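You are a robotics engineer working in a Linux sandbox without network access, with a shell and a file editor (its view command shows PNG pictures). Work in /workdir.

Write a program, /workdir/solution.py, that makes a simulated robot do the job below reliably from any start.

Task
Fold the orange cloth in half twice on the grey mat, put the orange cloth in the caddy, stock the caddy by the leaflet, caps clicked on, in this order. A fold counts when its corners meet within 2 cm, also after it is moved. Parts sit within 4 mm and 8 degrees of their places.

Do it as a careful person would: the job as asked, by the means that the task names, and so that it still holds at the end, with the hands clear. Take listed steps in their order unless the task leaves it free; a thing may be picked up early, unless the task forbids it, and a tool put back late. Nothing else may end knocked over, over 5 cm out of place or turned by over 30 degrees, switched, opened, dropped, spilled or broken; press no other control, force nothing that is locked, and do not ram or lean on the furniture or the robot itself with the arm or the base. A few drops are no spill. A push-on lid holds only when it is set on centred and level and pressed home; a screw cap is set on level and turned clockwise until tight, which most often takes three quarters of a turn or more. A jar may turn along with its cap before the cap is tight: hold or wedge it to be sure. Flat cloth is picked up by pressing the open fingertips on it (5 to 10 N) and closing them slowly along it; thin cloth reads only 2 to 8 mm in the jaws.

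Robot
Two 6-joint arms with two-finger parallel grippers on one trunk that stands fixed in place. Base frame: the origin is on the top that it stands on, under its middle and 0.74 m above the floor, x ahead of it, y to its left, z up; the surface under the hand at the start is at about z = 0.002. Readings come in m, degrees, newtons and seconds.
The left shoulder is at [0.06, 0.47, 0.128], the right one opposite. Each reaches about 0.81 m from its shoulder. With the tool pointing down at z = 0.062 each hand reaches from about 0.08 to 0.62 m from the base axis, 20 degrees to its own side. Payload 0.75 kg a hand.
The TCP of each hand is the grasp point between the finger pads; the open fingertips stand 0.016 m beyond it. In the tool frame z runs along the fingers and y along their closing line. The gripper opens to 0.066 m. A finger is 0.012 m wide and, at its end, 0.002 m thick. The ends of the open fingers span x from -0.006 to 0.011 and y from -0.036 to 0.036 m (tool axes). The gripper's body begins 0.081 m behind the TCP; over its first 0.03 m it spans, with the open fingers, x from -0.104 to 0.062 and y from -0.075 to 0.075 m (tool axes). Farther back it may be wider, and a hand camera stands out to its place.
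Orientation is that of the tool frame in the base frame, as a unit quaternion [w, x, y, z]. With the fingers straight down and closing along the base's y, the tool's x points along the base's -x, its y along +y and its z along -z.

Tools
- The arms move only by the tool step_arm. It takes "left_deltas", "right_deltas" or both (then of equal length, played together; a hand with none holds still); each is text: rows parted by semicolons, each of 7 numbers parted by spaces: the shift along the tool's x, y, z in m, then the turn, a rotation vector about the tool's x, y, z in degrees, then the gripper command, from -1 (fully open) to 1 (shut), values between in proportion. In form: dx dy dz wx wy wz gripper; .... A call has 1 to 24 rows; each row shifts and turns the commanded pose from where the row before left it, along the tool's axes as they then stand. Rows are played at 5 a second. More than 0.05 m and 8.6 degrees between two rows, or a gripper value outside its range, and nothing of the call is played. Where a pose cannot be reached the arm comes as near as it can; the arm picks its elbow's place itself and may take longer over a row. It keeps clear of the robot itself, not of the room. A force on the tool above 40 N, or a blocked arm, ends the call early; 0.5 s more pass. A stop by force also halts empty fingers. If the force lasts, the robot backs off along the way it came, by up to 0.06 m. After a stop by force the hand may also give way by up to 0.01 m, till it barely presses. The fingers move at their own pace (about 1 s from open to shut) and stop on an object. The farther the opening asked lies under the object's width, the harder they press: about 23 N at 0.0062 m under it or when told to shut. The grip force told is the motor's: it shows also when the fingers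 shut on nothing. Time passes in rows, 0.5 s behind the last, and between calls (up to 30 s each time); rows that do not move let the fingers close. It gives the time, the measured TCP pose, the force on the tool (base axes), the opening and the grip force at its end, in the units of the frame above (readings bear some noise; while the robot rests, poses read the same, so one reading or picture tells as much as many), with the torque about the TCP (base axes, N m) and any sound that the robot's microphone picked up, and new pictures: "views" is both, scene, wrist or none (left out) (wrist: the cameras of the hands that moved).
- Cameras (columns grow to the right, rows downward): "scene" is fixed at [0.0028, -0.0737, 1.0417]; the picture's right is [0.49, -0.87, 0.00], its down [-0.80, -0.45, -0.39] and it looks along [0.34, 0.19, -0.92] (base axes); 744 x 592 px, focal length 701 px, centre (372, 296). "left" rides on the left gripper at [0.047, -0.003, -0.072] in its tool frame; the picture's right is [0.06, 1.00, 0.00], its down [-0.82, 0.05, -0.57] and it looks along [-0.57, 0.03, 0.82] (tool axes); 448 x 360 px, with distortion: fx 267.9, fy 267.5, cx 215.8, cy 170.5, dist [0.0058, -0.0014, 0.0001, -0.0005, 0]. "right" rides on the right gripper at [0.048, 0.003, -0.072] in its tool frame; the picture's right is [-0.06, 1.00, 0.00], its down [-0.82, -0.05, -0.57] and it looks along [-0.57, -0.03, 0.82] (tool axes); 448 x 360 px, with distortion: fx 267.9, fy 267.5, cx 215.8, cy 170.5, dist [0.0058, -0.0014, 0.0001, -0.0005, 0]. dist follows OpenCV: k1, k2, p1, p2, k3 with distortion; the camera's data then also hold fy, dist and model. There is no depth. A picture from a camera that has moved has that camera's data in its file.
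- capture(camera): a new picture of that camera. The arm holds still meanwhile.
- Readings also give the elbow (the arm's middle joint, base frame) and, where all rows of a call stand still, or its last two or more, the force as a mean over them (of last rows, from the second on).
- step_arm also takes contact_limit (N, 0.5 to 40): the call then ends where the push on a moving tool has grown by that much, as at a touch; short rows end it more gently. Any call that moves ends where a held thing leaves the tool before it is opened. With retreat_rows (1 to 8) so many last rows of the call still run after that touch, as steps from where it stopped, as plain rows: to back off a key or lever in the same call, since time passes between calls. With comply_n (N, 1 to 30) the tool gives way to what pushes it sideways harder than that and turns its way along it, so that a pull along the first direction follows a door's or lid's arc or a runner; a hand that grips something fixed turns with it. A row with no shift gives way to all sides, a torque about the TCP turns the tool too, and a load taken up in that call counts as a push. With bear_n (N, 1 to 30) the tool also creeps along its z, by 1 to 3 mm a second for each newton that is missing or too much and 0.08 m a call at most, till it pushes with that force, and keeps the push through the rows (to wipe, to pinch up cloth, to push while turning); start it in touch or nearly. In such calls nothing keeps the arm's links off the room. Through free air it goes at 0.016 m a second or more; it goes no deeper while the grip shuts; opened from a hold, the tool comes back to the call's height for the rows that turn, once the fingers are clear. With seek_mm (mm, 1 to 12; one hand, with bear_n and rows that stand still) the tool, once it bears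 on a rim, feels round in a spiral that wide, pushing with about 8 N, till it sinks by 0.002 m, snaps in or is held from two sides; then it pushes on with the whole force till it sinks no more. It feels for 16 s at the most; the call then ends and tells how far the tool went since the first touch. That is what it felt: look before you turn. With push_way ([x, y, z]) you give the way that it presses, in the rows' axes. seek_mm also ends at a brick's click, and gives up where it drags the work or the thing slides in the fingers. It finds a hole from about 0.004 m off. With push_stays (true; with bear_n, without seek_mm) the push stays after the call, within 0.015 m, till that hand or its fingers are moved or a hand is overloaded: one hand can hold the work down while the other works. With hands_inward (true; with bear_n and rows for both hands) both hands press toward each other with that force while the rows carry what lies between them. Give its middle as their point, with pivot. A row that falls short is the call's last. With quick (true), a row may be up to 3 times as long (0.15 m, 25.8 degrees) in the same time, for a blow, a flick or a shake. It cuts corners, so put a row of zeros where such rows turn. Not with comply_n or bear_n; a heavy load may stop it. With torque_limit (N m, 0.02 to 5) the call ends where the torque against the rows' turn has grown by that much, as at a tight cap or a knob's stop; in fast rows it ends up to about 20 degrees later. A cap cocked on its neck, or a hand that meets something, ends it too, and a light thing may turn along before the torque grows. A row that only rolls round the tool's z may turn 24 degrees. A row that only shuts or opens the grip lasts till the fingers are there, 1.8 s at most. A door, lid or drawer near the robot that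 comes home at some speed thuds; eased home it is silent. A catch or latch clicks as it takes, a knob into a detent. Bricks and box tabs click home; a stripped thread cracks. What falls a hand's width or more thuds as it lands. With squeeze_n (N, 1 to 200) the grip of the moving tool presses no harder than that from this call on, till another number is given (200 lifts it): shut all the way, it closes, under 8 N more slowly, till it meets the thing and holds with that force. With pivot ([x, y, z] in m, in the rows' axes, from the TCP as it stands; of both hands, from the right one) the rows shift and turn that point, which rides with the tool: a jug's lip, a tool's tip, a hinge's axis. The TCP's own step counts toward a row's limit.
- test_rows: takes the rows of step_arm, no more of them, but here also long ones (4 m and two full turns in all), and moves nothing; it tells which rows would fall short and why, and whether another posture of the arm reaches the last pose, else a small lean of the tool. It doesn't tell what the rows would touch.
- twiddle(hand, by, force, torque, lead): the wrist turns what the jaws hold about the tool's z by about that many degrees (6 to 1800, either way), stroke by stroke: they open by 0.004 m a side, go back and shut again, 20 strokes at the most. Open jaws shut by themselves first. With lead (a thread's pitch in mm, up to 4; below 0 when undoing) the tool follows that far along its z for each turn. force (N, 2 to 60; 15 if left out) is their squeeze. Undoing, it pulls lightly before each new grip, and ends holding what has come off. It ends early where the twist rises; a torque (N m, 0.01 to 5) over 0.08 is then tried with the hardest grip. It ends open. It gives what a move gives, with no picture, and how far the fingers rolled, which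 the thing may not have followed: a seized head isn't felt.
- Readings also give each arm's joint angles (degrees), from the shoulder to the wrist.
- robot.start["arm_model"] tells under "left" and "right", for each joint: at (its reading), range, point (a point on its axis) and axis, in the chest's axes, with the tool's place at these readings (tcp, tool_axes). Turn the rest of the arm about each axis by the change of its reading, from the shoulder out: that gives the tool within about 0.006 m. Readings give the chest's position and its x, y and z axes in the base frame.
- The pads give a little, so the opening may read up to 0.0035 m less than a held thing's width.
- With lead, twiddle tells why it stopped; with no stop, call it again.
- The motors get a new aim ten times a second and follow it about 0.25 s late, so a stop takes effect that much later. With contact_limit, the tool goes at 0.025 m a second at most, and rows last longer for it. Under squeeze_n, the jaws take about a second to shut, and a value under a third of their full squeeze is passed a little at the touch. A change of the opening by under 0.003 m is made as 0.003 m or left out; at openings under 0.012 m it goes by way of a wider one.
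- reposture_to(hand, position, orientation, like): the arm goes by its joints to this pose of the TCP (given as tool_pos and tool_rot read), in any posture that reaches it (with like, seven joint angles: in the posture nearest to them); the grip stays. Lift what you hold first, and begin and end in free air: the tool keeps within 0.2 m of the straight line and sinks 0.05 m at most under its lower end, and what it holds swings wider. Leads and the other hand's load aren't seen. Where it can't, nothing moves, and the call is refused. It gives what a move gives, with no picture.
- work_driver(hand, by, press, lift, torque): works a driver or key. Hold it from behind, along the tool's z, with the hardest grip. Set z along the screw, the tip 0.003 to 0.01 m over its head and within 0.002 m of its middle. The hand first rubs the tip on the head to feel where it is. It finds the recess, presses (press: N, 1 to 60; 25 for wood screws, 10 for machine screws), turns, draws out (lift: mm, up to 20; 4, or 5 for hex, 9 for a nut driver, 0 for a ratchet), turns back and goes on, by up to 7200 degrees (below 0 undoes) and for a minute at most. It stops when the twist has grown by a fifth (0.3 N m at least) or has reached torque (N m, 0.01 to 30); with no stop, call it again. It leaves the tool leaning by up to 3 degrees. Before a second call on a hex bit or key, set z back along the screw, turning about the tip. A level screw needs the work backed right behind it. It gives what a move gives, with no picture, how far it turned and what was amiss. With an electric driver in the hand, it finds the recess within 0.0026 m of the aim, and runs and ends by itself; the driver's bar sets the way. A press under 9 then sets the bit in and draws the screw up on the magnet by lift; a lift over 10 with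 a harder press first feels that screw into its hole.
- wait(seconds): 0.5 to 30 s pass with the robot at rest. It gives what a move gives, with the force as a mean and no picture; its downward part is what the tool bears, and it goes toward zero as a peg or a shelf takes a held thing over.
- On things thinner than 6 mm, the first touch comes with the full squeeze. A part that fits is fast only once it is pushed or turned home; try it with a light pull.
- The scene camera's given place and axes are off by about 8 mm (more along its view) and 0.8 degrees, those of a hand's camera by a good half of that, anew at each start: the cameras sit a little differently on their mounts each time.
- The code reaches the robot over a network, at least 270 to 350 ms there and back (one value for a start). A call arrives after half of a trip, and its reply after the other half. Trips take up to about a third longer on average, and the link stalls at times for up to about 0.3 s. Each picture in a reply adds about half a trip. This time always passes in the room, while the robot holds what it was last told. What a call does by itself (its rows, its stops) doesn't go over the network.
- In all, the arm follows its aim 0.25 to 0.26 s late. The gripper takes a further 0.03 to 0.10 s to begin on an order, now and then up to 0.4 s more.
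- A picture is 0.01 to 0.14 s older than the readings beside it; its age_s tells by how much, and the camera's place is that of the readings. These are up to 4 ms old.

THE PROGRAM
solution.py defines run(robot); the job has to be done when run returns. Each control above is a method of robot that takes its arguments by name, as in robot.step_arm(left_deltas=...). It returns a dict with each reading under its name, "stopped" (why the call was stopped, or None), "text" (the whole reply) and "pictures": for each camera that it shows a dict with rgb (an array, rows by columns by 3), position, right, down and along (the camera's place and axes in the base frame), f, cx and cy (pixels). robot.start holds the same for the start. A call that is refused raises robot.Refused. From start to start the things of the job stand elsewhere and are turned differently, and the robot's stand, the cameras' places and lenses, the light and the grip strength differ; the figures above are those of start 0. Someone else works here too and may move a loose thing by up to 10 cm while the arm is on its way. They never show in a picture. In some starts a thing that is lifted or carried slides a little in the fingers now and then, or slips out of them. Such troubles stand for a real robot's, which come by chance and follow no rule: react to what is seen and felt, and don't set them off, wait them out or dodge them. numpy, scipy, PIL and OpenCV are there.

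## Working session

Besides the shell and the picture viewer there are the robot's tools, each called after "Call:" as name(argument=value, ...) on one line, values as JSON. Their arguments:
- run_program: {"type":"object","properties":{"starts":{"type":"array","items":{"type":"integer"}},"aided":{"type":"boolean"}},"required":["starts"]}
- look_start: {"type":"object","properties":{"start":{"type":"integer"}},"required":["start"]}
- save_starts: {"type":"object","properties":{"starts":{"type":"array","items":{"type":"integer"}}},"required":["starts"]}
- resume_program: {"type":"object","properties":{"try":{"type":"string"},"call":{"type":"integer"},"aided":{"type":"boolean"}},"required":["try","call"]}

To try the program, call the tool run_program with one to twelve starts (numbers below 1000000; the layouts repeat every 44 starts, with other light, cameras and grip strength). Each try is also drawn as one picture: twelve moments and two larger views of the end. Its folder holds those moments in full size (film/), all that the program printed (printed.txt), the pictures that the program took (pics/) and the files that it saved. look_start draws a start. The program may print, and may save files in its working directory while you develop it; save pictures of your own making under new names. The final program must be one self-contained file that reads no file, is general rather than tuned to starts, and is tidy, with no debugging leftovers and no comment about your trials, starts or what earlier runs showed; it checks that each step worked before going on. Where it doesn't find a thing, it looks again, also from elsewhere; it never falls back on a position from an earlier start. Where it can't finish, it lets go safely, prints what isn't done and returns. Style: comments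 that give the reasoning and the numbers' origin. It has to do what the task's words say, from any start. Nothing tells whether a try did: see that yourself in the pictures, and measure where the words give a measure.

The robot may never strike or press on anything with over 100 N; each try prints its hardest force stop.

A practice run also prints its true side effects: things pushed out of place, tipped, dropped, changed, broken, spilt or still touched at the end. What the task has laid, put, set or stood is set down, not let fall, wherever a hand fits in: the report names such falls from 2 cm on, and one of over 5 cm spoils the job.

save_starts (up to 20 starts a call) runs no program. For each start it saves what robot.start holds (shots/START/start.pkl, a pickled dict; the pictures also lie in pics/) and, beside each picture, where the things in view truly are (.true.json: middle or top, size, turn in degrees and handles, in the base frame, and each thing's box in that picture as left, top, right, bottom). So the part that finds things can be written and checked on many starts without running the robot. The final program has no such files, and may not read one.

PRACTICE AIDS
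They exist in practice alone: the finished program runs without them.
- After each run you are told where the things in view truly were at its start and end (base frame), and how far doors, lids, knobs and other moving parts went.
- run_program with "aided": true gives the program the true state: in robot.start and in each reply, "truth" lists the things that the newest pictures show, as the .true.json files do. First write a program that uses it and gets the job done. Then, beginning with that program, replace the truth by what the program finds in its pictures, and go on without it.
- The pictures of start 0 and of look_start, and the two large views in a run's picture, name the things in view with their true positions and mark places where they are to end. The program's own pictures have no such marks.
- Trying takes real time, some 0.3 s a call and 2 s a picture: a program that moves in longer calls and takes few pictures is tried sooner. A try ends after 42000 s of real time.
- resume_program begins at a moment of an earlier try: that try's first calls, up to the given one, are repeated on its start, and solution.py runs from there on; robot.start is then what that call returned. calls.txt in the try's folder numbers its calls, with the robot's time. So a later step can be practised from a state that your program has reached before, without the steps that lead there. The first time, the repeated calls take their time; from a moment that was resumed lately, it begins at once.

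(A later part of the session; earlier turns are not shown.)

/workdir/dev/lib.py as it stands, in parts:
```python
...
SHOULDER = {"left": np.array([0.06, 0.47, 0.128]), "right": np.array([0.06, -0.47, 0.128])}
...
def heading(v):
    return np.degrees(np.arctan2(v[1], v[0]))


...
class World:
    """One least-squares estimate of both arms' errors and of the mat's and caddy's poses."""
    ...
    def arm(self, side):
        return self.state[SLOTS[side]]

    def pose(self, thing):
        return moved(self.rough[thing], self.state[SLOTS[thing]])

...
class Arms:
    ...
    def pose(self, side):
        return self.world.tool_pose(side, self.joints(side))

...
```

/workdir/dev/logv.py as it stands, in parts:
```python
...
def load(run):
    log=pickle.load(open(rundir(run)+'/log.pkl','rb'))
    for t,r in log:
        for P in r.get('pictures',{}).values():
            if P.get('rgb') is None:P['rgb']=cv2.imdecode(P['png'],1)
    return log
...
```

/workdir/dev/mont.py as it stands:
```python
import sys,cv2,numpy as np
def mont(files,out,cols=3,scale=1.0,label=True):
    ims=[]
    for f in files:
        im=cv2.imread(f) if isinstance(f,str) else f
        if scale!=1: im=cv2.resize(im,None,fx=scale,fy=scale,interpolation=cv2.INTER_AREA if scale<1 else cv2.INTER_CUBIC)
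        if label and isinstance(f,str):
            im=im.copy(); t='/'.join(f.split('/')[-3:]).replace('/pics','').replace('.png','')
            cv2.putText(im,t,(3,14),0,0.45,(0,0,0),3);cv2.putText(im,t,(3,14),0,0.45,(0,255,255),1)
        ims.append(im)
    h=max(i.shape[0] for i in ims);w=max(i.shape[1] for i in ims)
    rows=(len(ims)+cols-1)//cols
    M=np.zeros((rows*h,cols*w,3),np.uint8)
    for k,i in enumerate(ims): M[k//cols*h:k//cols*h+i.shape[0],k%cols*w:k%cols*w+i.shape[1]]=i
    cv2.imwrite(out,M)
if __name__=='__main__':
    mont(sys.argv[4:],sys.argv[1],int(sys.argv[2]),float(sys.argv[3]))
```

View /workdir/dev/v/a.png

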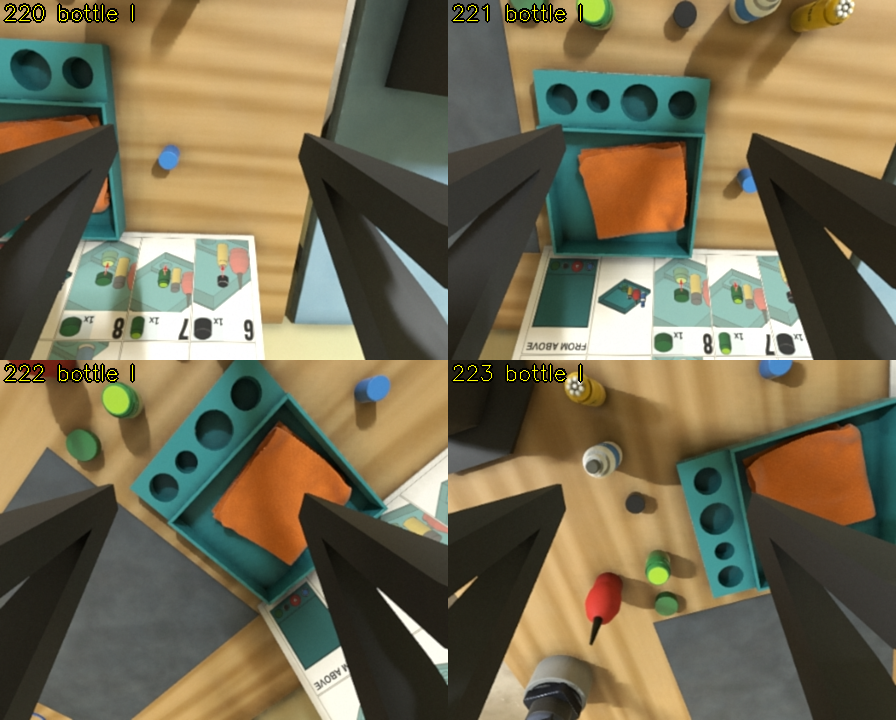

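```bash
cd /workdir && grep -h '^sheet' runs/137_start48/dbg.txt | cut -c1-150 | awk '$3>0.99' | head -20; echo; grep -h '^sheet [ps]\|^rel\|^pinch\|^theta\|STOP' runs/137_start50/dbg.txt | cut -c1-170; grep -n 'def dbg_look' -A22 dev/hook.py
```

```text
sheet laid 0.997 [279, 280, 273, 277] [0, 0, 1, 25]  unseen 0
sheet laid 1.007 [279, 281, 275, 281] [1, 0, 0, 23]  unseen 0
sheet laid 1.011 [278, 278, 280, 280] [6, 0, 14, 1]  unseen 0
sheet laid 1.008 [277, 279, 279, 277] [2, 2, 13, 1]  unseen 0
sheet laid 1.016 [279, 279, 278, 281] [4, 2, 15, 1]  unseen 0
sheet laid 1.016 [278, 279, 279, 281] [1, 2, 14, 1]  unseen 0
sheet laid 1.009 [278, 278, 276, 280] [2, 1, 15, 2]  unseen 85
sheet laid 1.018 [279, 279, 279, 281] [2, 1, 15, 2]  unseen 0
sheet laid 1.005 [282, 269, 280, 281] [2, 7, 5, 14]  unseen 0
sheet laid 1.019 [281, 280, 279, 279] [1, 2, 0, 14]  unseen 41
sheet laid 1.015 [282, 275, 278, 281] [2, 4, 1, 13]  unseen 0
sheet laid 0.995 [280, 270, 280, 276] [1, 4, 8, 11]  unseen 0
sheet laid 1.018 [281, 280, 278, 279] [1, 2, 1, 13]  unseen 31
sheet laid 1.018 [281, 278, 278, 281] [1, 3, 1, 13]  unseen 0
sheet laid 1.021 [281, 281, 278, 280] [1, 2, 0, 13]  unseen 2
sheet laid 1.014 [281, 280, 278, 279] [14, 5, 3, 1]  unseen 132
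sheet laid 1.013 [278, 280, 278, 278] [11, 3, 1, 2]  unseen 0
sheet laid 1.016 [280, 279, 278, 280] [13, 2, 1, 0]  unseen 0
sheet laid 1.018 [279, 281, 279, 278] [13, 3, 3, 1]  unseen 0
sheet laid 1.019 [277, 281, 280, 279] [12, 0, 2, 1]  unseen 113

pinch left 0.0019
pinch right 0.0022
pinch left 0.0019
pinch right 0.007
theta [-6, 20, -10] 11/-34 4/-34 -3/-33 -7/-33 -8/-33 -7/-25 R 36/1
theta [-6, 20, -15] 11/-34 4/-34 -3/-33 -7/-33 -8/-33 -8/-33 R 39/-3
pinch left 0.0019
pinch right 0.0022
sheet strip 0.530 [137, 285, 148, 285] [1, 4, 8, 2] MIS 7 unseen 0
rel start [[2, 139, 19], [-1, 137, 13], [1, -137, 3], [1, -136, 10]]
theta [-4, 25, -10] 12/-34 5/-34 -2/-33 -6/-33 -7/-33 -7/-25 R 36/1
rel down [[17, 123, 22], [4, 129, 24], [1, -137, 3], [1, -136, 10]]
pinch 0.0022 0.0026
rel shut [[16, 128, 20], [10, 126, 21], [1, -137, 3], [1, -136, 10]]
rel low [[7, -111, 24], [5, -109, 25], [2, -136, 3], [1, -135, 11]]
pinch [0.0022, 0.0026] 0.0164
rel laid [[7, -122, 11], [6, -120, 14], [2, -137, 3], [2, -136, 7]]
rel patted [[7, -123, 10], [7, -121, 13], [2, -137, 3], [2, -136, 6]]
pinch edges 1.8 19.5
rel stroked [[8, -130, 10], [7, -131, 13], [2, -137, 3], [1, -136, 5]]
pinch edges 1.3 8.0
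rel stroked [[8, -133, 10], [6, -134, 12], [2, -137, 3], [1, -137, 5]]
pinch edges 1.3 5.0
sheet packet 0.260 [144, 126, 147, 150] [5, 3, 4, 7] MIS 10 unseen 0
## STOP the cloth does not lie as it should
pinch right 0.0026
pinch left 0.0022
pinch right 0.0022
pinch left 0.0022
pinch right 0.0085
theta [-6, 20, -10] 11/-34 4/-34 -3/-33 -7/-33 -8/-33 -7/-25 R 36/1
theta [-6, 20, -15] 11/-34 4/-34 -3/-33 -7/-33 -8/-33 -8/-33 R 39/-3
pinch left 0.0022
pinch right 0.0022
sheet strip 0.539 [142, 281, 149, 286] [4, 3, 9, 2] MIS 19 unseen 0
rel start [[4, 123, 20], [-6, 137, 11], [6, -137, 3], [11, -137, 13]]
theta [-5, 20, -10] 11/-34 4/-34 -3/-33 -6/-33 -7/-25 -7/-25 R 36/1
rel down [[5, 116, 16], [3, 124, 21], [6, -137, 3], [10, -135, 12]]
pinch 0.0022 0.0026
rel shut [[3, 106, 10], [4, 112, 23], [6, -137, 3], [10, -135, 12]]
rel low [[2, -100, 8], [0, -108, 20], [6, -137, 5], [10, -134, 14]]
pinch [0.0022, 0.0026] 0.0159
rel laid [[2, -116, 7], [4, -132, 20], [6, -137, 3], [9, -135, 13]]
rel patted [[1, -117, 7], [5, -133, 14], [6, -138, 3], [9, -136, 9]]
pinch edges 3.7 12.5
rel stroked [[2, -122, 7], [6, -139, 17], [6, -138, 3], [9, -136, 9]]
pinch edges 3.5 8.0
rel stroked [[2, -123, 7], [6, -140, 19], [6, -138, 3], [9, -136, 10]]
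pinch edges 4.1 9.0
rel stroked [[2, -124, 7], [6, -142, 16], [6, -138, 3], [9, -136, 9]]
pinch edges 3.2 4.5
sheet packet 0.269 [144, 140, 144, 143] [3, 5, 6, 2] MIS 20 unseen 0
pinch 0.0044
104:def dbg_look(arms,sh,folds,way=None):
105-    tag=['heap' if len([1 for t,_ in LOG if t])==0 else 'laid','strip','packet','tray'][folds];dbg_tag(tag);c=dbg_corners(arms)
106-    sides,gaps=sh.shape([0,FOLD_WAY,FOLD_WAY,FOLD_WAY][folds]);m=''
107-    if len(c) and folds:
108-        D=norm(c[:,None]-c);m='MIS %d'%(1e3*(np.sort(D,1)[:,1].max() if folds==1 else D.max()))
109-    dbg('sheet %s %.3f'%(tag,sh.area),(sides*1e3).round().astype(int).tolist(),(gaps*1e3).round().astype(int).tolist(),m,'unseen',sh.unseen)
110-    dbg_sheet(sh,c,tag,.19 if folds<2 else .12);dbg_save(tag,arms)
111-def dbg_sheet(sh,c,tag,half=.19):
112-    cell=half/300;u=np.arange(half,-half,-cell)[:600];m=sh.middle;X,Y=np.meshgrid(m[0]+u,m[1]+u,indexing='ij');P=np.stack([X,Y,X*0+.004],-1)
113-    acc=np.zeros((600,600,3));n=np.zeros((600,600,1))
114-    for v in VIEWS[0]:
115-        px=v.pixels(P).astype(np.float32);im=cv2.remap(np.ascontiguousarray(v.rgb[...,::-1]),px[...,0],px[...,1],cv2.INTER_CUBIC);s=v.sees(P)[...,None];acc+=im*s;n+=s
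116-    im=(acc/np.maximum(n,1)).astype(np.uint8);f=lambda p:(int((m[1]+half-p[1])/cell),int((m[0]+half-p[0])/cell))
117-    for k,p in enumerate(c):cv2.circle(im,f(p),4,(0,255,0),2);cv2.putText(im,str(k),f(p),0,1,(255,255,255),2)
118-    cv2.putText(im,dbg_name()+' '+tag,(3,40),0,1.4,(0,255,255),3);dbg_img('S_'+tag,im)
119-
120-FILM=[0]
121-def dbg_leg(arms,k):
122-    if not FILM[0]:return
123-    r=arms.robot.capture(camera='scene');P=r['pictures']['scene'];t=dbg_truth('orange cloth');c=np.array(t['own_corners']);D=norm(c[:,None]-c)
124-    m=np.array(t['centre'])-P['position'];u=int(P['cx']+P['f']*(m@P['right'])/(m@P['along']));v=int(P['cy']+P['f']*(m@P['down'])/(m@P['along']))
125-    im=np.pad(P['rgb'][...,::-1],((200,200),(200,200),(0,0)))[v+90:v+310,u+90:u+310];im=cv2.resize(np.ascontiguousarray(im),(600,600),interpolation=cv2.INTER_CUBIC)
126-    cv2.putText(im,'leg%d %d'%(k,D.max()*1e3),(3,40),0,1.4,(0,255,255),3);dbg_img('S_leg',im);dbg('leg',k,(c*1e3).round().astype(int).tolist(),[(arms.tip(s)*1e3).round().astype(int).tolist() for s in SHOULDER])
```

```bash
cd /workdir && cat dev/sv.py; ls runs/137_start48/dbg | head -40 | tr '\n' ' '; echo; ls runs/137_start58/dbg | tr '\n' ' ' | cut -c1-1500
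```

```text
"""sv.py 'runglob,runglob' pattern cols scale : montage of saved debug images"""
import sys,glob;sys.path.insert(0,'/workdir/dev')
from mont import mont
fs=[f for r in sys.argv[1].split(',') for d in sorted(glob.glob('/workdir/runs/'+r)) for f in sorted(set(g for p in sys.argv[2].split(',') for g in glob.glob(d+'/dbg/*'+p+'*.jpg')))]
mont(fs,'/workdir/dev/v/a.png',int(sys.argv[3]),float(sys.argv[4]),False);print(len(fs))
026_S_laid.jpg 047_S_laid.jpg 057_S_laid.jpg 070_S_laid.jpg 080_S_laid.jpg 090_S_laid.jpg 112_S_laid.jpg 123_S_laid.jpg 134_S_laid.jpg 144_S_laid.jpg 165_S_laid.jpg 176_S_laid.jpg 187_S_laid.jpg 198_S_laid.jpg 221_S_laid.jpg 232_S_laid.jpg 243_S_laid.jpg 255_S_laid.jpg 277_S_laid.jpg 287_S_laid.jpg 297_S_laid.jpg 308_S_laid.jpg 317_S_laid.jpg 340_S_laid.jpg 350_S_laid.jpg 363_S_laid.jpg 372_S_laid.jpg 393_S_laid.jpg 405_S_laid.jpg 415_S_laid.jpg 
034_S_laid.jpg 053_S_laid.jpg 063_S_laid.jpg 091_S_strip.jpg 110_T_down.jpg 119_T_low.jpg 132_T_edges.jpg 141_T_edges.jpg 150_T_edges.jpg 154_S_packet.jpg 176_S_laid.jpg 196_S_laid.jpg 205_S_laid.jpg 224_S_strip.jpg 241_T_down.jpg 250_T_low.jpg 263_T_edges.jpg 272_T_edges.jpg 276_S_packet.jpg 298_S_laid.jpg 325_S_laid.jpg 330_S_laid.jpg 352_S_laid.jpg 363_S_laid.jpg 392_S_strip.jpg 411_T_down.jpg 420_T_low.jpg 433_T_edges.jpg 443_T_edges.jpg 447_S_packet.jpg 471_S_laid.jpg 493_S_laid.jpg 512_S_laid.jpg 521_S_laid.jpg 542_S_laid.jpg 551_S_laid.jpg 571_S_strip.jpg 594_S_laid.jpg 613_S_laid.jpg 642_S_laid.jpg 663_S_laid.jpg 686_S_laid.jpg 707_S_laid.jpg 729_S_laid.jpg 740_S_laid.jpg 763_S_laid.jpg 775_S_laid.jpg 801_S_laid.jpg 812_S_laid.jpg 833_S_strip.jpg 851_T_down.jpg 861_T_down.jpg 870_T_low.jpg 883_T_edges.jpg 893_T_edges.jpg 902_T_edges.jpg 911_T_edges.jpg 920_T_edges.jpg 924_S_packet.jpg 
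```

```bash
cd /workdir && python dev/sv.py '137_start48' 026_S,047_S,057_S,070_S,090_S,144_S,198_S,255_S,317_S,415_S 5 .5; cp dev/v/a.png dev/v/b.png;  python dev/sv.py '137_start58' S_strip,S_packet 5 .5;  grep -h '^sheet [ps]\|^rel \(st\|sh\|lai\)\|^pinch [0-9e]\|STOP' runs/137_start58/dbg.txt | cut -c1-170
```

```text
10
9
sheet strip 0.529 [142, 286, 142, 283] [1, 3, 7, 0] MIS 13 unseen 0
rel start [[6, 135, 3], [3, 136, 3], [-3, -136, 3], [4, -139, 14]]
pinch 0.0018 0.0024
rel shut [[8, 131, 11], [6, 135, 6], [-4, -135, 4], [0, -137, 15]]
rel laid [[14, -110, 11], [17, -104, 15], [-2, -138, 3], [0, -140, 10]]
pinch edges 3.5 36.0
rel stroked [[14, -128, 10], [15, -124, 14], [-2, -139, 3], [-2, -154, 5]]
pinch edges 11.0 17.5
rel stroked [[15, -141, 10], [15, -139, 14], [-2, -139, 3], [-3, -156, 3]]
pinch edges 0.7 1.5
sheet packet 0.276 [156, 154, 146, 129] [4, 13, 11, 1] MIS 27 unseen 0
## STOP the cloth does not lie as it should
sheet strip 0.522 [139, 287, 142, 281] [1, 5, 8, 0] MIS 14 unseen 0
rel start [[11, 130, 3], [6, 134, 3], [-6, -134, 3], [3, -144, 6]]
pinch 0.002 0.0022
rel shut [[9, 123, 26], [10, 123, 21], [-6, -134, 3], [2, -142, 7]]
rel laid [[6, -134, 12], [6, -135, 15], [-6, -134, 3], [3, -142, 9]]
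pinch edges -0.4 12.5
rel stroked [[5, -140, 12], [6, -141, 17], [-6, -134, 3], [3, -143, 8]]
pinch edges -0.6 8.5
sheet packet 0.257 [140, 129, 144, 147] [1, 2, 4, 3] MIS 19 unseen 0
## STOP the cloth does not lie as it should
sheet strip 0.518 [138, 285, 141, 283] [1, 4, 8, 1] MIS 11 unseen 0
rel start [[-5, 131, 20], [-1, 139, 14], [1, -139, 5], [3, -138, 6]]
pinch 0.0018 0.0026
rel shut [[2, 124, 16], [11, 134, 8], [-2, -136, 6], [-1, -133, 7]]
rel laid [[1, -114, 6], [15, -113, 11], [-2, -137, 5], [-1, -134, 7]]
pinch edges 1.9 21.0
rel stroked [[2, -122, 3], [15, -127, 3], [-2, -137, 4], [-2, -136, 6]]
pinch edges 1.6 5.5
sheet packet 0.267 [156, 126, 139, 156] [13, 2, 2, 2] MIS 19 unseen 0
## STOP the cloth does not lie as it should
sheet strip 0.528 [140, 290, 143, 283] [0, 5, 6, 0] MIS 19 unseen 0
rel start [[10, 147, 10], [-4, 133, 6], [4, -133, 5], [7, -130, 8]]
## STOP the strip lies out of reach
sheet strip 0.519 [138, 288, 142, 280] [1, 6, 6, 0] MIS 15 unseen 0
rel start [[5, 138, 11], [0, 139, 10], [0, -139, 3], [0, -130, 16]]
pinch 0.002 0.0018
rel shut [[7, 130, 11], [-10, 132, 20], [0, -139, 3], [-1, -128, 15]]
pinch 0.002 0.0022
rel shut [[10, 129, 12], [-1, 123, 13], [0, -139, 3], [-1, -128, 15]]
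rel laid [[10, -117, 34], [9, -105, 23], [0, -139, 3], [-2, -131, 15]]
pinch edges -0.2 18.0
rel stroked [[18, -131, 12], [14, -119, 14], [1, -139, 3], [1, -135, 10]]
pinch edges 0.0 23.0
rel stroked [[16, -141, 13], [13, -130, 14], [1, -139, 3], [-1, -139, 9]]
pinch edges -1.8 11.0
rel stroked [[16, -143, 13], [12, -133, 15], [1, -139, 3], [-1, -139, 9]]
pinch edges -1.5 10.5
rel stroked [[15, -144, 13], [12, -134, 15], [1, -139, 3], [-1, -139, 8]]
pinch edges -3.5 -3.5
sheet packet 0.270 [149, 148, 140, 139] [15, 0, 4, 1] MIS 17 unseen 0
## STOP the cloth does not lie as it should
```

View /workdir/dev/v/b.png

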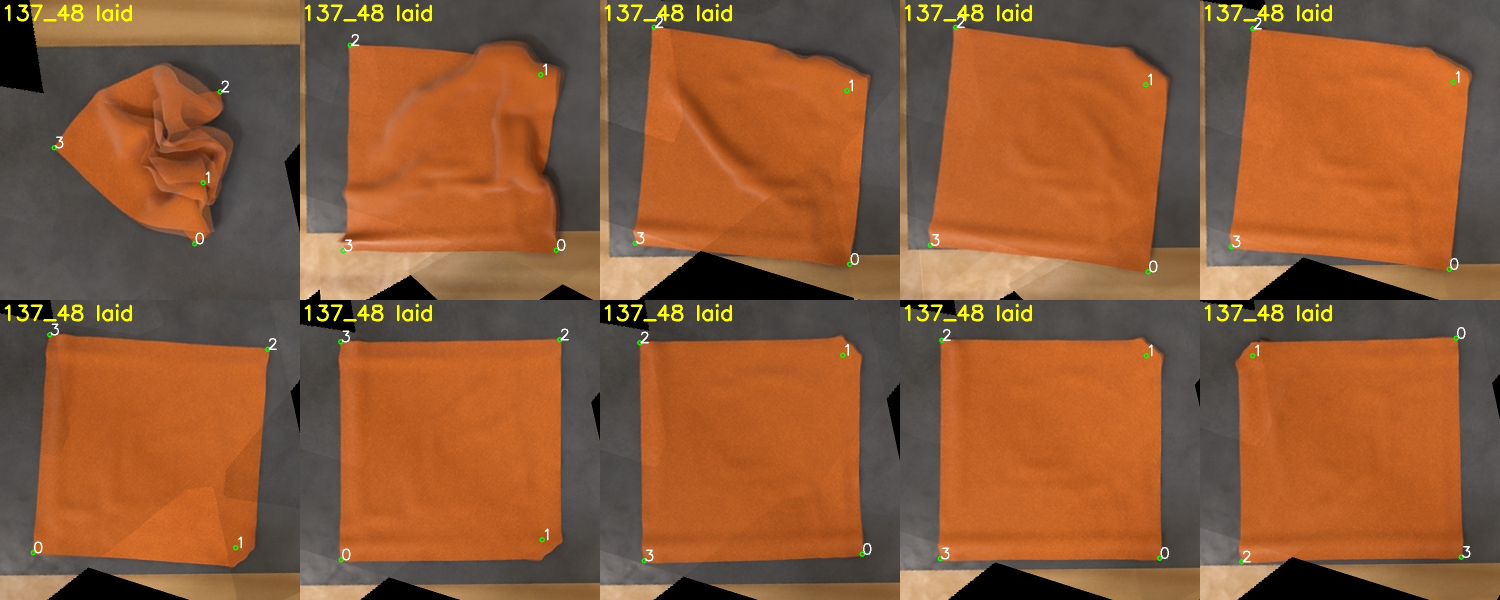

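View /workdir/dev/v/a.png

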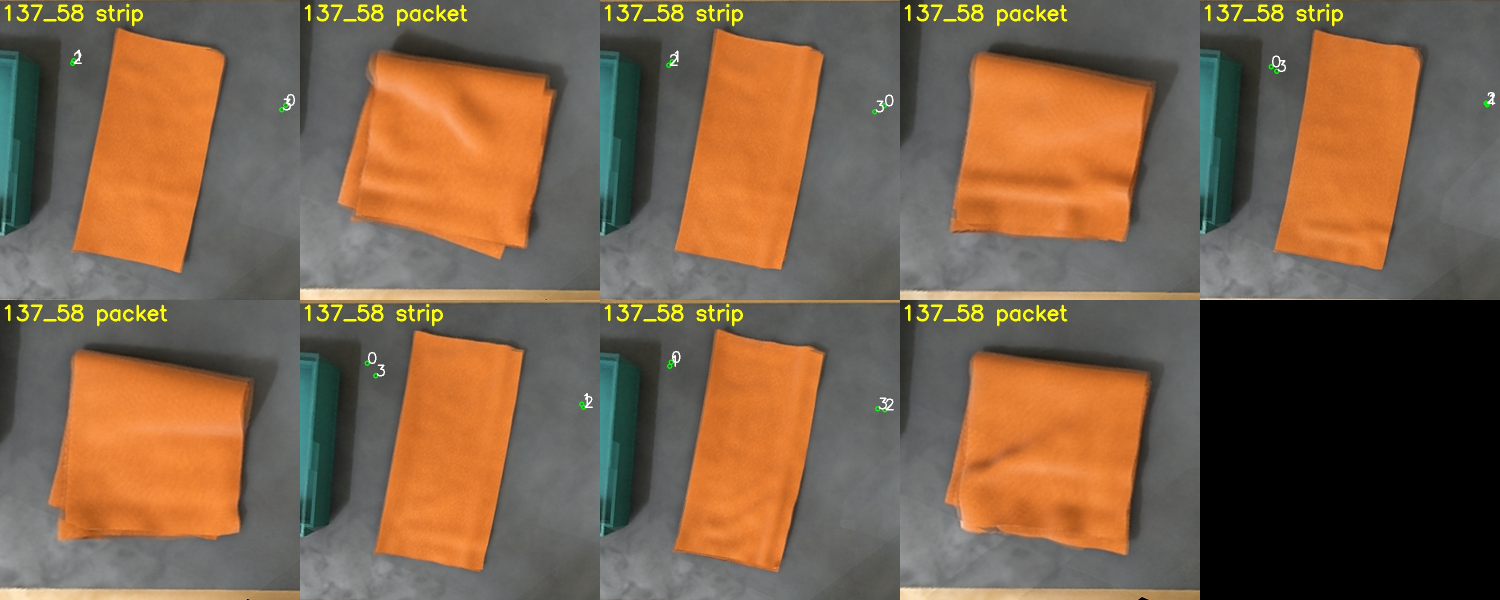

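```bash
cd /workdir && grep -n 'def dbg_corners' -A8 dev/hook.py; grep -v '^[0-9]' runs/137_start58/dbg.txt | head -24 | cut -c1-200; python - <<'E'
import sys,glob,pickle;sys.path.insert(0,'/workdir/dev')
from lib import *
for r in ['137_start58','137_start46','137_start44']+glob.glob('runs/128_start14'):
    r=r.split('/')[-1]
    k,w,a,e=pickle.load(open(glob.glob(f'runs/{r}/state_survey*')[0],'rb'));W=World();vars(W).update(w)
    print(r,[(t,W.pose(t)[0].round(3),round(heading(W.pose(t)[1][:,0]),1)) for t in('mat','caddy')],[W.arm(s).round(1).tolist() for s in SHOULDER])
E
sed -n 330,475p src/b_view.py
```

```text
94:def dbg_corners(arms):
95-    t=dbg_truth('orange cloth')
96-    if not t:return np.zeros((0,3))
97-    f=dbg_shift(arms);c=CORN[0]=np.array([f(q) for q in t['own_corners']])
98-    dbg('cloth',(c*1e3).round().astype(int).tolist(),t['lies_open'],t['top_z'],'sides',(norm(c-np.roll(c,1,0))*1e3).round().astype(int),'diag',(norm(c[:2]-c[2:])*1e3).round().astype(int))
99-    return c
100-def dbg_pair(d,corners,way=0):
101-    c=CORN[0];f=lambda p:'?' if c is None else (lambda d:str(d.argmin()) if d.min()<.012 else '%d~'%d.argmin() if d.min()<.03 else 'x')(norm(c[:,:2]-p[:2]))
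102-    dbg('## pair','%d%s'%(d,'b' if way<0 else 'f'),'-'.join(f(v[0]) for v in corners.values()))
  1    1 l n1 [0.3393 0.3597 0.2944] e [-0.1  0.  -0.  -0.1  0.   0. ] F [0.8, 0.1, 1.7] op 0.066 0.0  
  1    1 r n1 [ 0.2857 -0.0292  0.2414] e [ 0.7  0.8 -1.9  0.1 -0.1  0. ] F [2.4, 4.6, 1.8] op 0.066 0.0  
  2    3 l n6 [0.3256 0.4195 0.2535] e [ 1.2 -0.5 -1.3  0.1 -0.1 -0.1] F [-0.3, 0.0, 0.4] op 0.066 0.1  
  2    3 r n6 [ 0.2639 -0.1608  0.2558] e [-0.6  0.2  1.  -0.2 -0.  -0.2] F [4.5, 7.2, 3.3] op 0.066 0.0  
  3    6 l n8 [0.2936 0.2418 0.2554] e [-0.8  1.8  0.6  0.3  0.   0.3] F [-3.7, 3.5, -2.9] op 0.066 0.0  
  3    6 r n8 [ 0.2465 -0.304   0.2551] e [ 0.9 -0.4  0.2  0.1  0.4 -0. ] F [3.5, 4.2, 2.2] op 0.066 0.1  
  4    9 l n10 [0.3264 0.2024 0.2564] e [ 0.  -1.9  1.6  0.1  0.  -0.4] F [-4.7, 4.5, -4.4] op 0.066 0.0  
  4    9 r n10 [ 0.3566 -0.3458  0.2513] e [-3.4 -0.2 -3.5 -0.   0.2 -0. ] F [-5.3, -3.0, -3.5] op 0.066 0.0  
  5   14 l n18 [0.2728 0.3256 0.2518] e [ 1.   0.3 -3.   0.   0.1  0.4] F [2.8, -2.6, 1.6] op 0.066 0.1  
  5   14 r n18 [ 0.197  -0.2211  0.2543] e [ 2.4 -2.1 -0.5  0.1 -0.4  0.1] F [2.8, 3.2, 2.4] op 0.066 0.1  
  6   20 l n24 [0.3046 0.4228 0.2531] e [-0.2  0.1 -1.7 -0.3  0.2 -0.3] F [3.1, -2.8, 2.7] op 0.066 0.0  
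  6   20 r n24 [ 0.4016 -0.2632  0.2551] e [-1.9  1.1  0.3 -0.   0.5 -0.1] F [-5.8, -3.1, -3.5] op 0.066 0.1  
  7   21 l n1 [0.3046 0.4234 0.253 ] e [-0.2  0.7 -1.8 -0.3  0.2 -0.3] F [2.9, -1.8, 2.0] op 0.066 0.0  
  7   21 r n1 [ 0.4019 -0.263   0.2552] e [-1.6  1.3  0.4 -0.   0.5 -0.1] F [-5.0, -3.3, -3.2] op 0.066 0.0  
  8   24 l n13 [0.4211 0.3652 0.2575] e [-1.7  0.4  2.7  0.1 -0.1 -0.2] F [-4.5, 1.8, -3.1] op 0.066 0.0  
  8   24 r n13 [ 0.2996 -0.2249  0.2552] e [ 2.2 -0.1  0.4 -0.  -0.6  0.3] F [6.1, 5.4, 3.4] op 0.066 0.1  
  9   33 r n11 [ 0.2657 -0.1414  0.1457] e [ 0.3  1.4  1.3 -0.   0.3 -0.2] F [0.9, 0.3, 2.4] op 0.066 0.0  
 10   36 r n8 [ 0.1965 -0.0465  0.1408] e [-2.3 -1.7 -3.2 -0.2 -0.2  0.2] F [-2.7, -7.3, -2.5] op 0.066 0.0  
 11   40 r n14 [ 0.1912 -0.2627  0.1439] e [ 0.8  1.3 -0.2  0.1  0.1  0. ] F [0.8, 3.3, 1.5] op 0.066 0.1  
 12   44 r n14 [ 0.382  -0.1641  0.1427] e [-3.3 -1.  -1.3 -0.   0.2 -0.1] F [-5.3, -5.4, -2.1] op 0.066 0.1  
 13   47 r n12 [ 0.4294 -0.4406  0.1447] e [ 1.   2.4  0.8  0.3 -0.   0.1] F [-3.7, 0.1, 0.4] op 0.066 0.1  
 14   50 r n8 [ 0.2781 -0.4428  0.2527] e [ 0.3 -2.  -1.3  0.1 -0.1  0.1] F [0.3, -0.3, -3.0] op 0.066 0.1  
 15   52 l n10 [0.3897 0.2847 0.1684] e [-0.2  0.1  3.2 -0.2 -0.2  0. ] F [-0.6, 1.5, 0.1] op 0.066 0.1  
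 16   56 l n13 [0.3    0.2233 0.1607] e [ 1.6  0.  -3.3  0.4 -0.  -0.2] F [3.7, -3.0, -0.4] op 0.066 0.1  
137_start58 [('mat', array([ 0.402, -0.167, -0.   ]), np.float64(-0.2)), ('caddy', array([0.402, 0.125, 0.003]), np.float64(175.3))] [[1.4, 0.4, -0.6, -4.4, -1.0, 2.5, 0.0, 0.0, 0.0, -0.1, 0.0, -0.0, 0.3, 4.3, 0.8, -0.1, 0.0, 0.0, -6.0, -3.2, 4.6, 0.3, -0.3, -0.7, -1.3], [-1.3, 1.0, -0.4, 2.7, 1.6, -0.9, 0.0, -0.1, -0.1, -2.3, -0.0, -0.0, 0.7, -4.1, 0.9, 0.6, -0.6, -0.0, -4.8, -5.0, 1.3, 0.1, 0.2, -0.4, -0.6]]
137_start46 [('mat', array([ 0.37 , -0.147, -0.   ]), np.float64(89.7)), ('caddy', array([0.421, 0.182, 0.002]), np.float64(179.9))] [[-0.4, 0.2, -0.2, 0.2, 0.4, -1.8, 0.0, 0.0, 0.1, 0.1, -0.2, 0.0, -0.1, 2.1, 1.0, -0.1, -0.0, -0.0, 0.9, -0.9, 1.7, -0.3, -0.1, -0.2, -1.2], [-0.5, 0.5, -0.2, 0.7, 3.0, -5.4, 0.0, -0.0, -0.0, -0.2, 0.1, -0.1, 1.6, -2.2, 0.1, -0.1, -0.1, -0.0, 0.7, -0.3, 1.9, 0.3, 0.3, 0.2, -0.9]]
137_start44 [('mat', array([ 0.373, -0.195, -0.   ]), np.float64(90.2)), ('caddy', array([0.411, 0.152, 0.001]), np.float64(-89.7))] [[0.4, 0.6, -0.3, 0.3, 3.0, 1.4, 0.0, -0.0, -0.0, 0.2, 0.0, -0.1, 1.8, 1.0, -0.3, -0.1, -0.2, 0.0, 0.5, -5.7, -1.7, 0.1, 0.3, -0.2, -0.6], [0.4, 0.3, -0.3, -0.8, 0.5, 0.7, 0.0, -0.0, 0.1, -0.1, 0.1, -0.0, -0.7, -1.1, 0.9, -0.0, -0.0, 0.0, -3.5, -0.5, -4.7, 0.4, 0.6, -0.2, -0.9]]
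128_start14 [('mat', array([ 0.377, -0.148, -0.   ]), np.float64(89.6)), ('caddy', array([0.397, 0.124, 0.002]), np.float64(174.9))] [[1.1, 0.1, -0.3, -4.5, -1.0, 2.5, 0.0, 0.0, -0.0, -0.0, 0.1, -0.1, -0.1, 4.7, -0.5, -0.1, 0.1, 0.0, -3.2, 0.8, -2.1, 0.2, 0.0, -0.1, -1.1], [-1.6, -0.1, -0.5, 3.4, 2.1, -0.8, 0.0, -0.0, -0.1, 0.2, 0.1, -0.1, 1.7, -4.5, -0.2, 0.3, 0.4, -0.0, -2.6, -0.2, 7.0, 0.3, -0.3, 0.3, -0.8]]
                view.place()
                H, g = self.equations(view, things, span)
                own = np.linalg.inv(H[-6:, -6:] + np.diag(PLAY ** -2.0))
                pull = g[-6:] + view.play / PLAY ** 2
                normal += H[:-6, :-6] - H[:-6, -6:] @ own @ H[-6:, :-6]
                gradient += g[:-6] - H[:-6, -6:] @ own @ pull
                plays.append((own @ pull, own @ H[-6:, :-6]))
            step = -np.linalg.solve(normal, gradient)
            self.state += step
            for view, (alone, coupled) in zip(views, plays):
                view.play = view.play - alone - coupled @ step
        if keep:
            self.prior, self.cov = self.state.copy(), np.linalg.inv(normal)
        for view in views:
            view.place()

    def equations(self, view, things, span):
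        """Normal equations of one view in the state and, last, the view's own play."""
        side, size, camera = view.side, len(self.state) + 6, (view.at, view.axes)
        motion = np.zeros((6, size))    # of the camera, for each unknown
        for k, change in enumerate(np.eye(FOCAL + 1)[:FOCAL] * 1e-3):
            errors = self.arm(side) + change
            tool = self.tool_pose(side, view.joints, view.play, errors)
            motion[:, SLOTS[side].start + k] = difference(self.camera_pose(side, tool, errors), camera) * 1e3
        for k, change in enumerate(np.eye(6) * 1e-3):
            motion[:, k - 6] = difference(self.camera_pose(side, moved(view.tool, change)), camera) * 1e3
        on_mount = np.zeros(size, bool)
        on_mount[SLOTS[side]][MOUNT] = True

        def rigid(slopes, arms):
            return np.hstack([slopes * 1e-3, np.radians(np.cross(arms, slopes))])

        H, g = np.zeros((size, size)), np.zeros(size)
        for thing in things:
            for points, found, normal, _ in self.sightings(view, thing, span):
                shown, slopes = view.pixels(points), view.slopes(points, normal)
                J = -rigid(slopes, points - view.at) @ motion
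                if thing == "fingers":
                    J *= on_mount
                else:
                    J[:, SLOTS[thing]] = rigid(slopes, points - self.pose(thing)[0])
                J[:, SLOTS[side].start + FOCAL] = ((shown - view.centre) * normal).sum(1) / 100
                miss = ((shown - found) * normal).sum(1)
                # Neighbouring points share their errors, so each counts as good to 1 pixel only.
                scale = max(1.0, span / 5)
                weights = 1 / (scale ** 2 + (miss * 1.5) ** 2)
                H += J.T @ (J * weights[:, None])
                g += J.T @ (weights * miss)
        return H, g

    def support(self, views, thing):
        """For each kind of the thing's edges: how many points lie within a pixel of the estimate, of how many."""
        return np.sum([[(np.sum(np.abs(((view.pixels(points) - found) * normal).sum(1)) < 1), sought)
                        for points, found, normal, sought in self.sightings(view, thing, 4)] for view in views], 0)

    def copy(self):
        return [part.copy() for part in (self.state, self.prior, self.cov, self.rough)]

    def restore(self, saved, views=()):
        self.state, self.prior, self.cov, self.rough = (part.copy() for part in saved)
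        for view in views:
            view.play = np.zeros(6)
            view.place()


class Map:
    """A square grid over the table, for what the views show as seen from straight above."""

    def __init__(self, low, high, cell):
        self.low, self.cell = np.array(low[:2], float), cell
        self.shape = tuple(np.ceil((np.array(high[:2]) - self.low) / cell).astype(int)[::-1])

    def points(self, z):
        rows, columns = np.indices(self.shape)
        return self.to_table(np.stack([columns, rows], -1), z)

    def to_table(self, cells, z):
        xy = self.low + np.asarray(cells) * self.cell
        return np.concatenate([xy, np.full_like(xy[..., :1], z)], axis=-1)

    def to_cells(self, points):
        return (np.asarray(points)[..., :2] - self.low) / self.cell

    def warp(self, view, image, z):
        """The image on the plane at height z, and where the view sees that plane."""
        points = self.points(z)
        return sample(image.astype(np.float32), view.pixels(points)), view.sees(points)


TABLE = Map((-0.1, -0.65), (0.7, 0.65), 0.005)


def find_rectangle(views, colour, half, z):
    """x, y and yaw (up to half a turn) of the rectangle that this colour fills best, or None."""
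    votes, seen = np.zeros(TABLE.shape), np.zeros(TABLE.shape)
    for view in views:
        mask, visible = TABLE.warp(view, colour(view), z)
        votes += (2 * mask - 1) * visible
        seen += visible
    votes = (votes / np.maximum(seen, 1)).astype(np.float32)
    reach = int(norm(half) / TABLE.cell) + 6
    offsets = np.moveaxis(np.indices((2 * reach + 1,) * 2)[::-1] - reach, 0, -1) * TABLE.cell
    best = (0.15 * 4 * half.prod() / TABLE.cell ** 2, None)    # less than that is no find
    for yaw in range(0, 180, 3):
        beyond = (np.abs(offsets @ rot_z(yaw)[:2, :2]) - half).max(-1)
        # The colour should fill the rectangle and be missing from a band around it.
        kernel = np.where(beyond < 0, 1, np.where(beyond < 0.025, -1, 0)).astype(np.float32)
        score = cv2.filter2D(votes, -1, kernel, borderType=cv2.BORDER_CONSTANT)
        _, top, _, cell = cv2.minMaxLoc(score)
        if top > best[0]:
            best = top, (*TABLE.to_table(cell, z)[:2], yaw)
    return best[1]


WIDE = (30, 22, 16, 11, 8, 6, 4, 3, 3)      # 6 degrees of error are 28 pixels
CLOSE = (8, 5, 3, 3)


def caddy_in_place(world, views, spans=WIDE[2:]):
    """Fit the caddy near its last place; it is there if most of the edges in view bear that out."""
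    saved = world.copy()
    world.adjust(views, ("caddy", "mat"), spans)
    met, shown = world.support(views, "caddy").sum(0)
    dbg("caddy", difference(world.pose("caddy"), moved(saved[3]["caddy"], saved[0][SLOTS["caddy"]]))[[0, 1, 5]].round(1), world.support(views, "caddy").tolist())  #DBG
    if met >= max(8, 0.45 * shown):
        return True
    world.restore(saved, views)
    return False


def find_caddy(world, views, others=()):
    """Find the caddy anew. Its outline leaves the heading open; the sockets' rims settle it."""
    rough = find_rectangle(views, View.teal, np.array([0.1, 0.125]), 0.02)
    if rough is None:
        return False
    saved, tries = world.copy(), []
    for quarter in range(4):
        world.put("caddy", rough[0], rough[1], rough[2] + 90 * quarter)
        world.adjust(views, ("caddy", *others), WIDE, keep=False)
        outline, rims = world.support(views, "caddy")[:, 0]
        tries.append((outline + 2 * rims, rims, world.copy()))
        world.restore(saved, views)
    _, rims, best = max(tries, key=lambda t: t[0])
    if rims >= 15:
        world.restore(best, views)
    return rims >= 15
```

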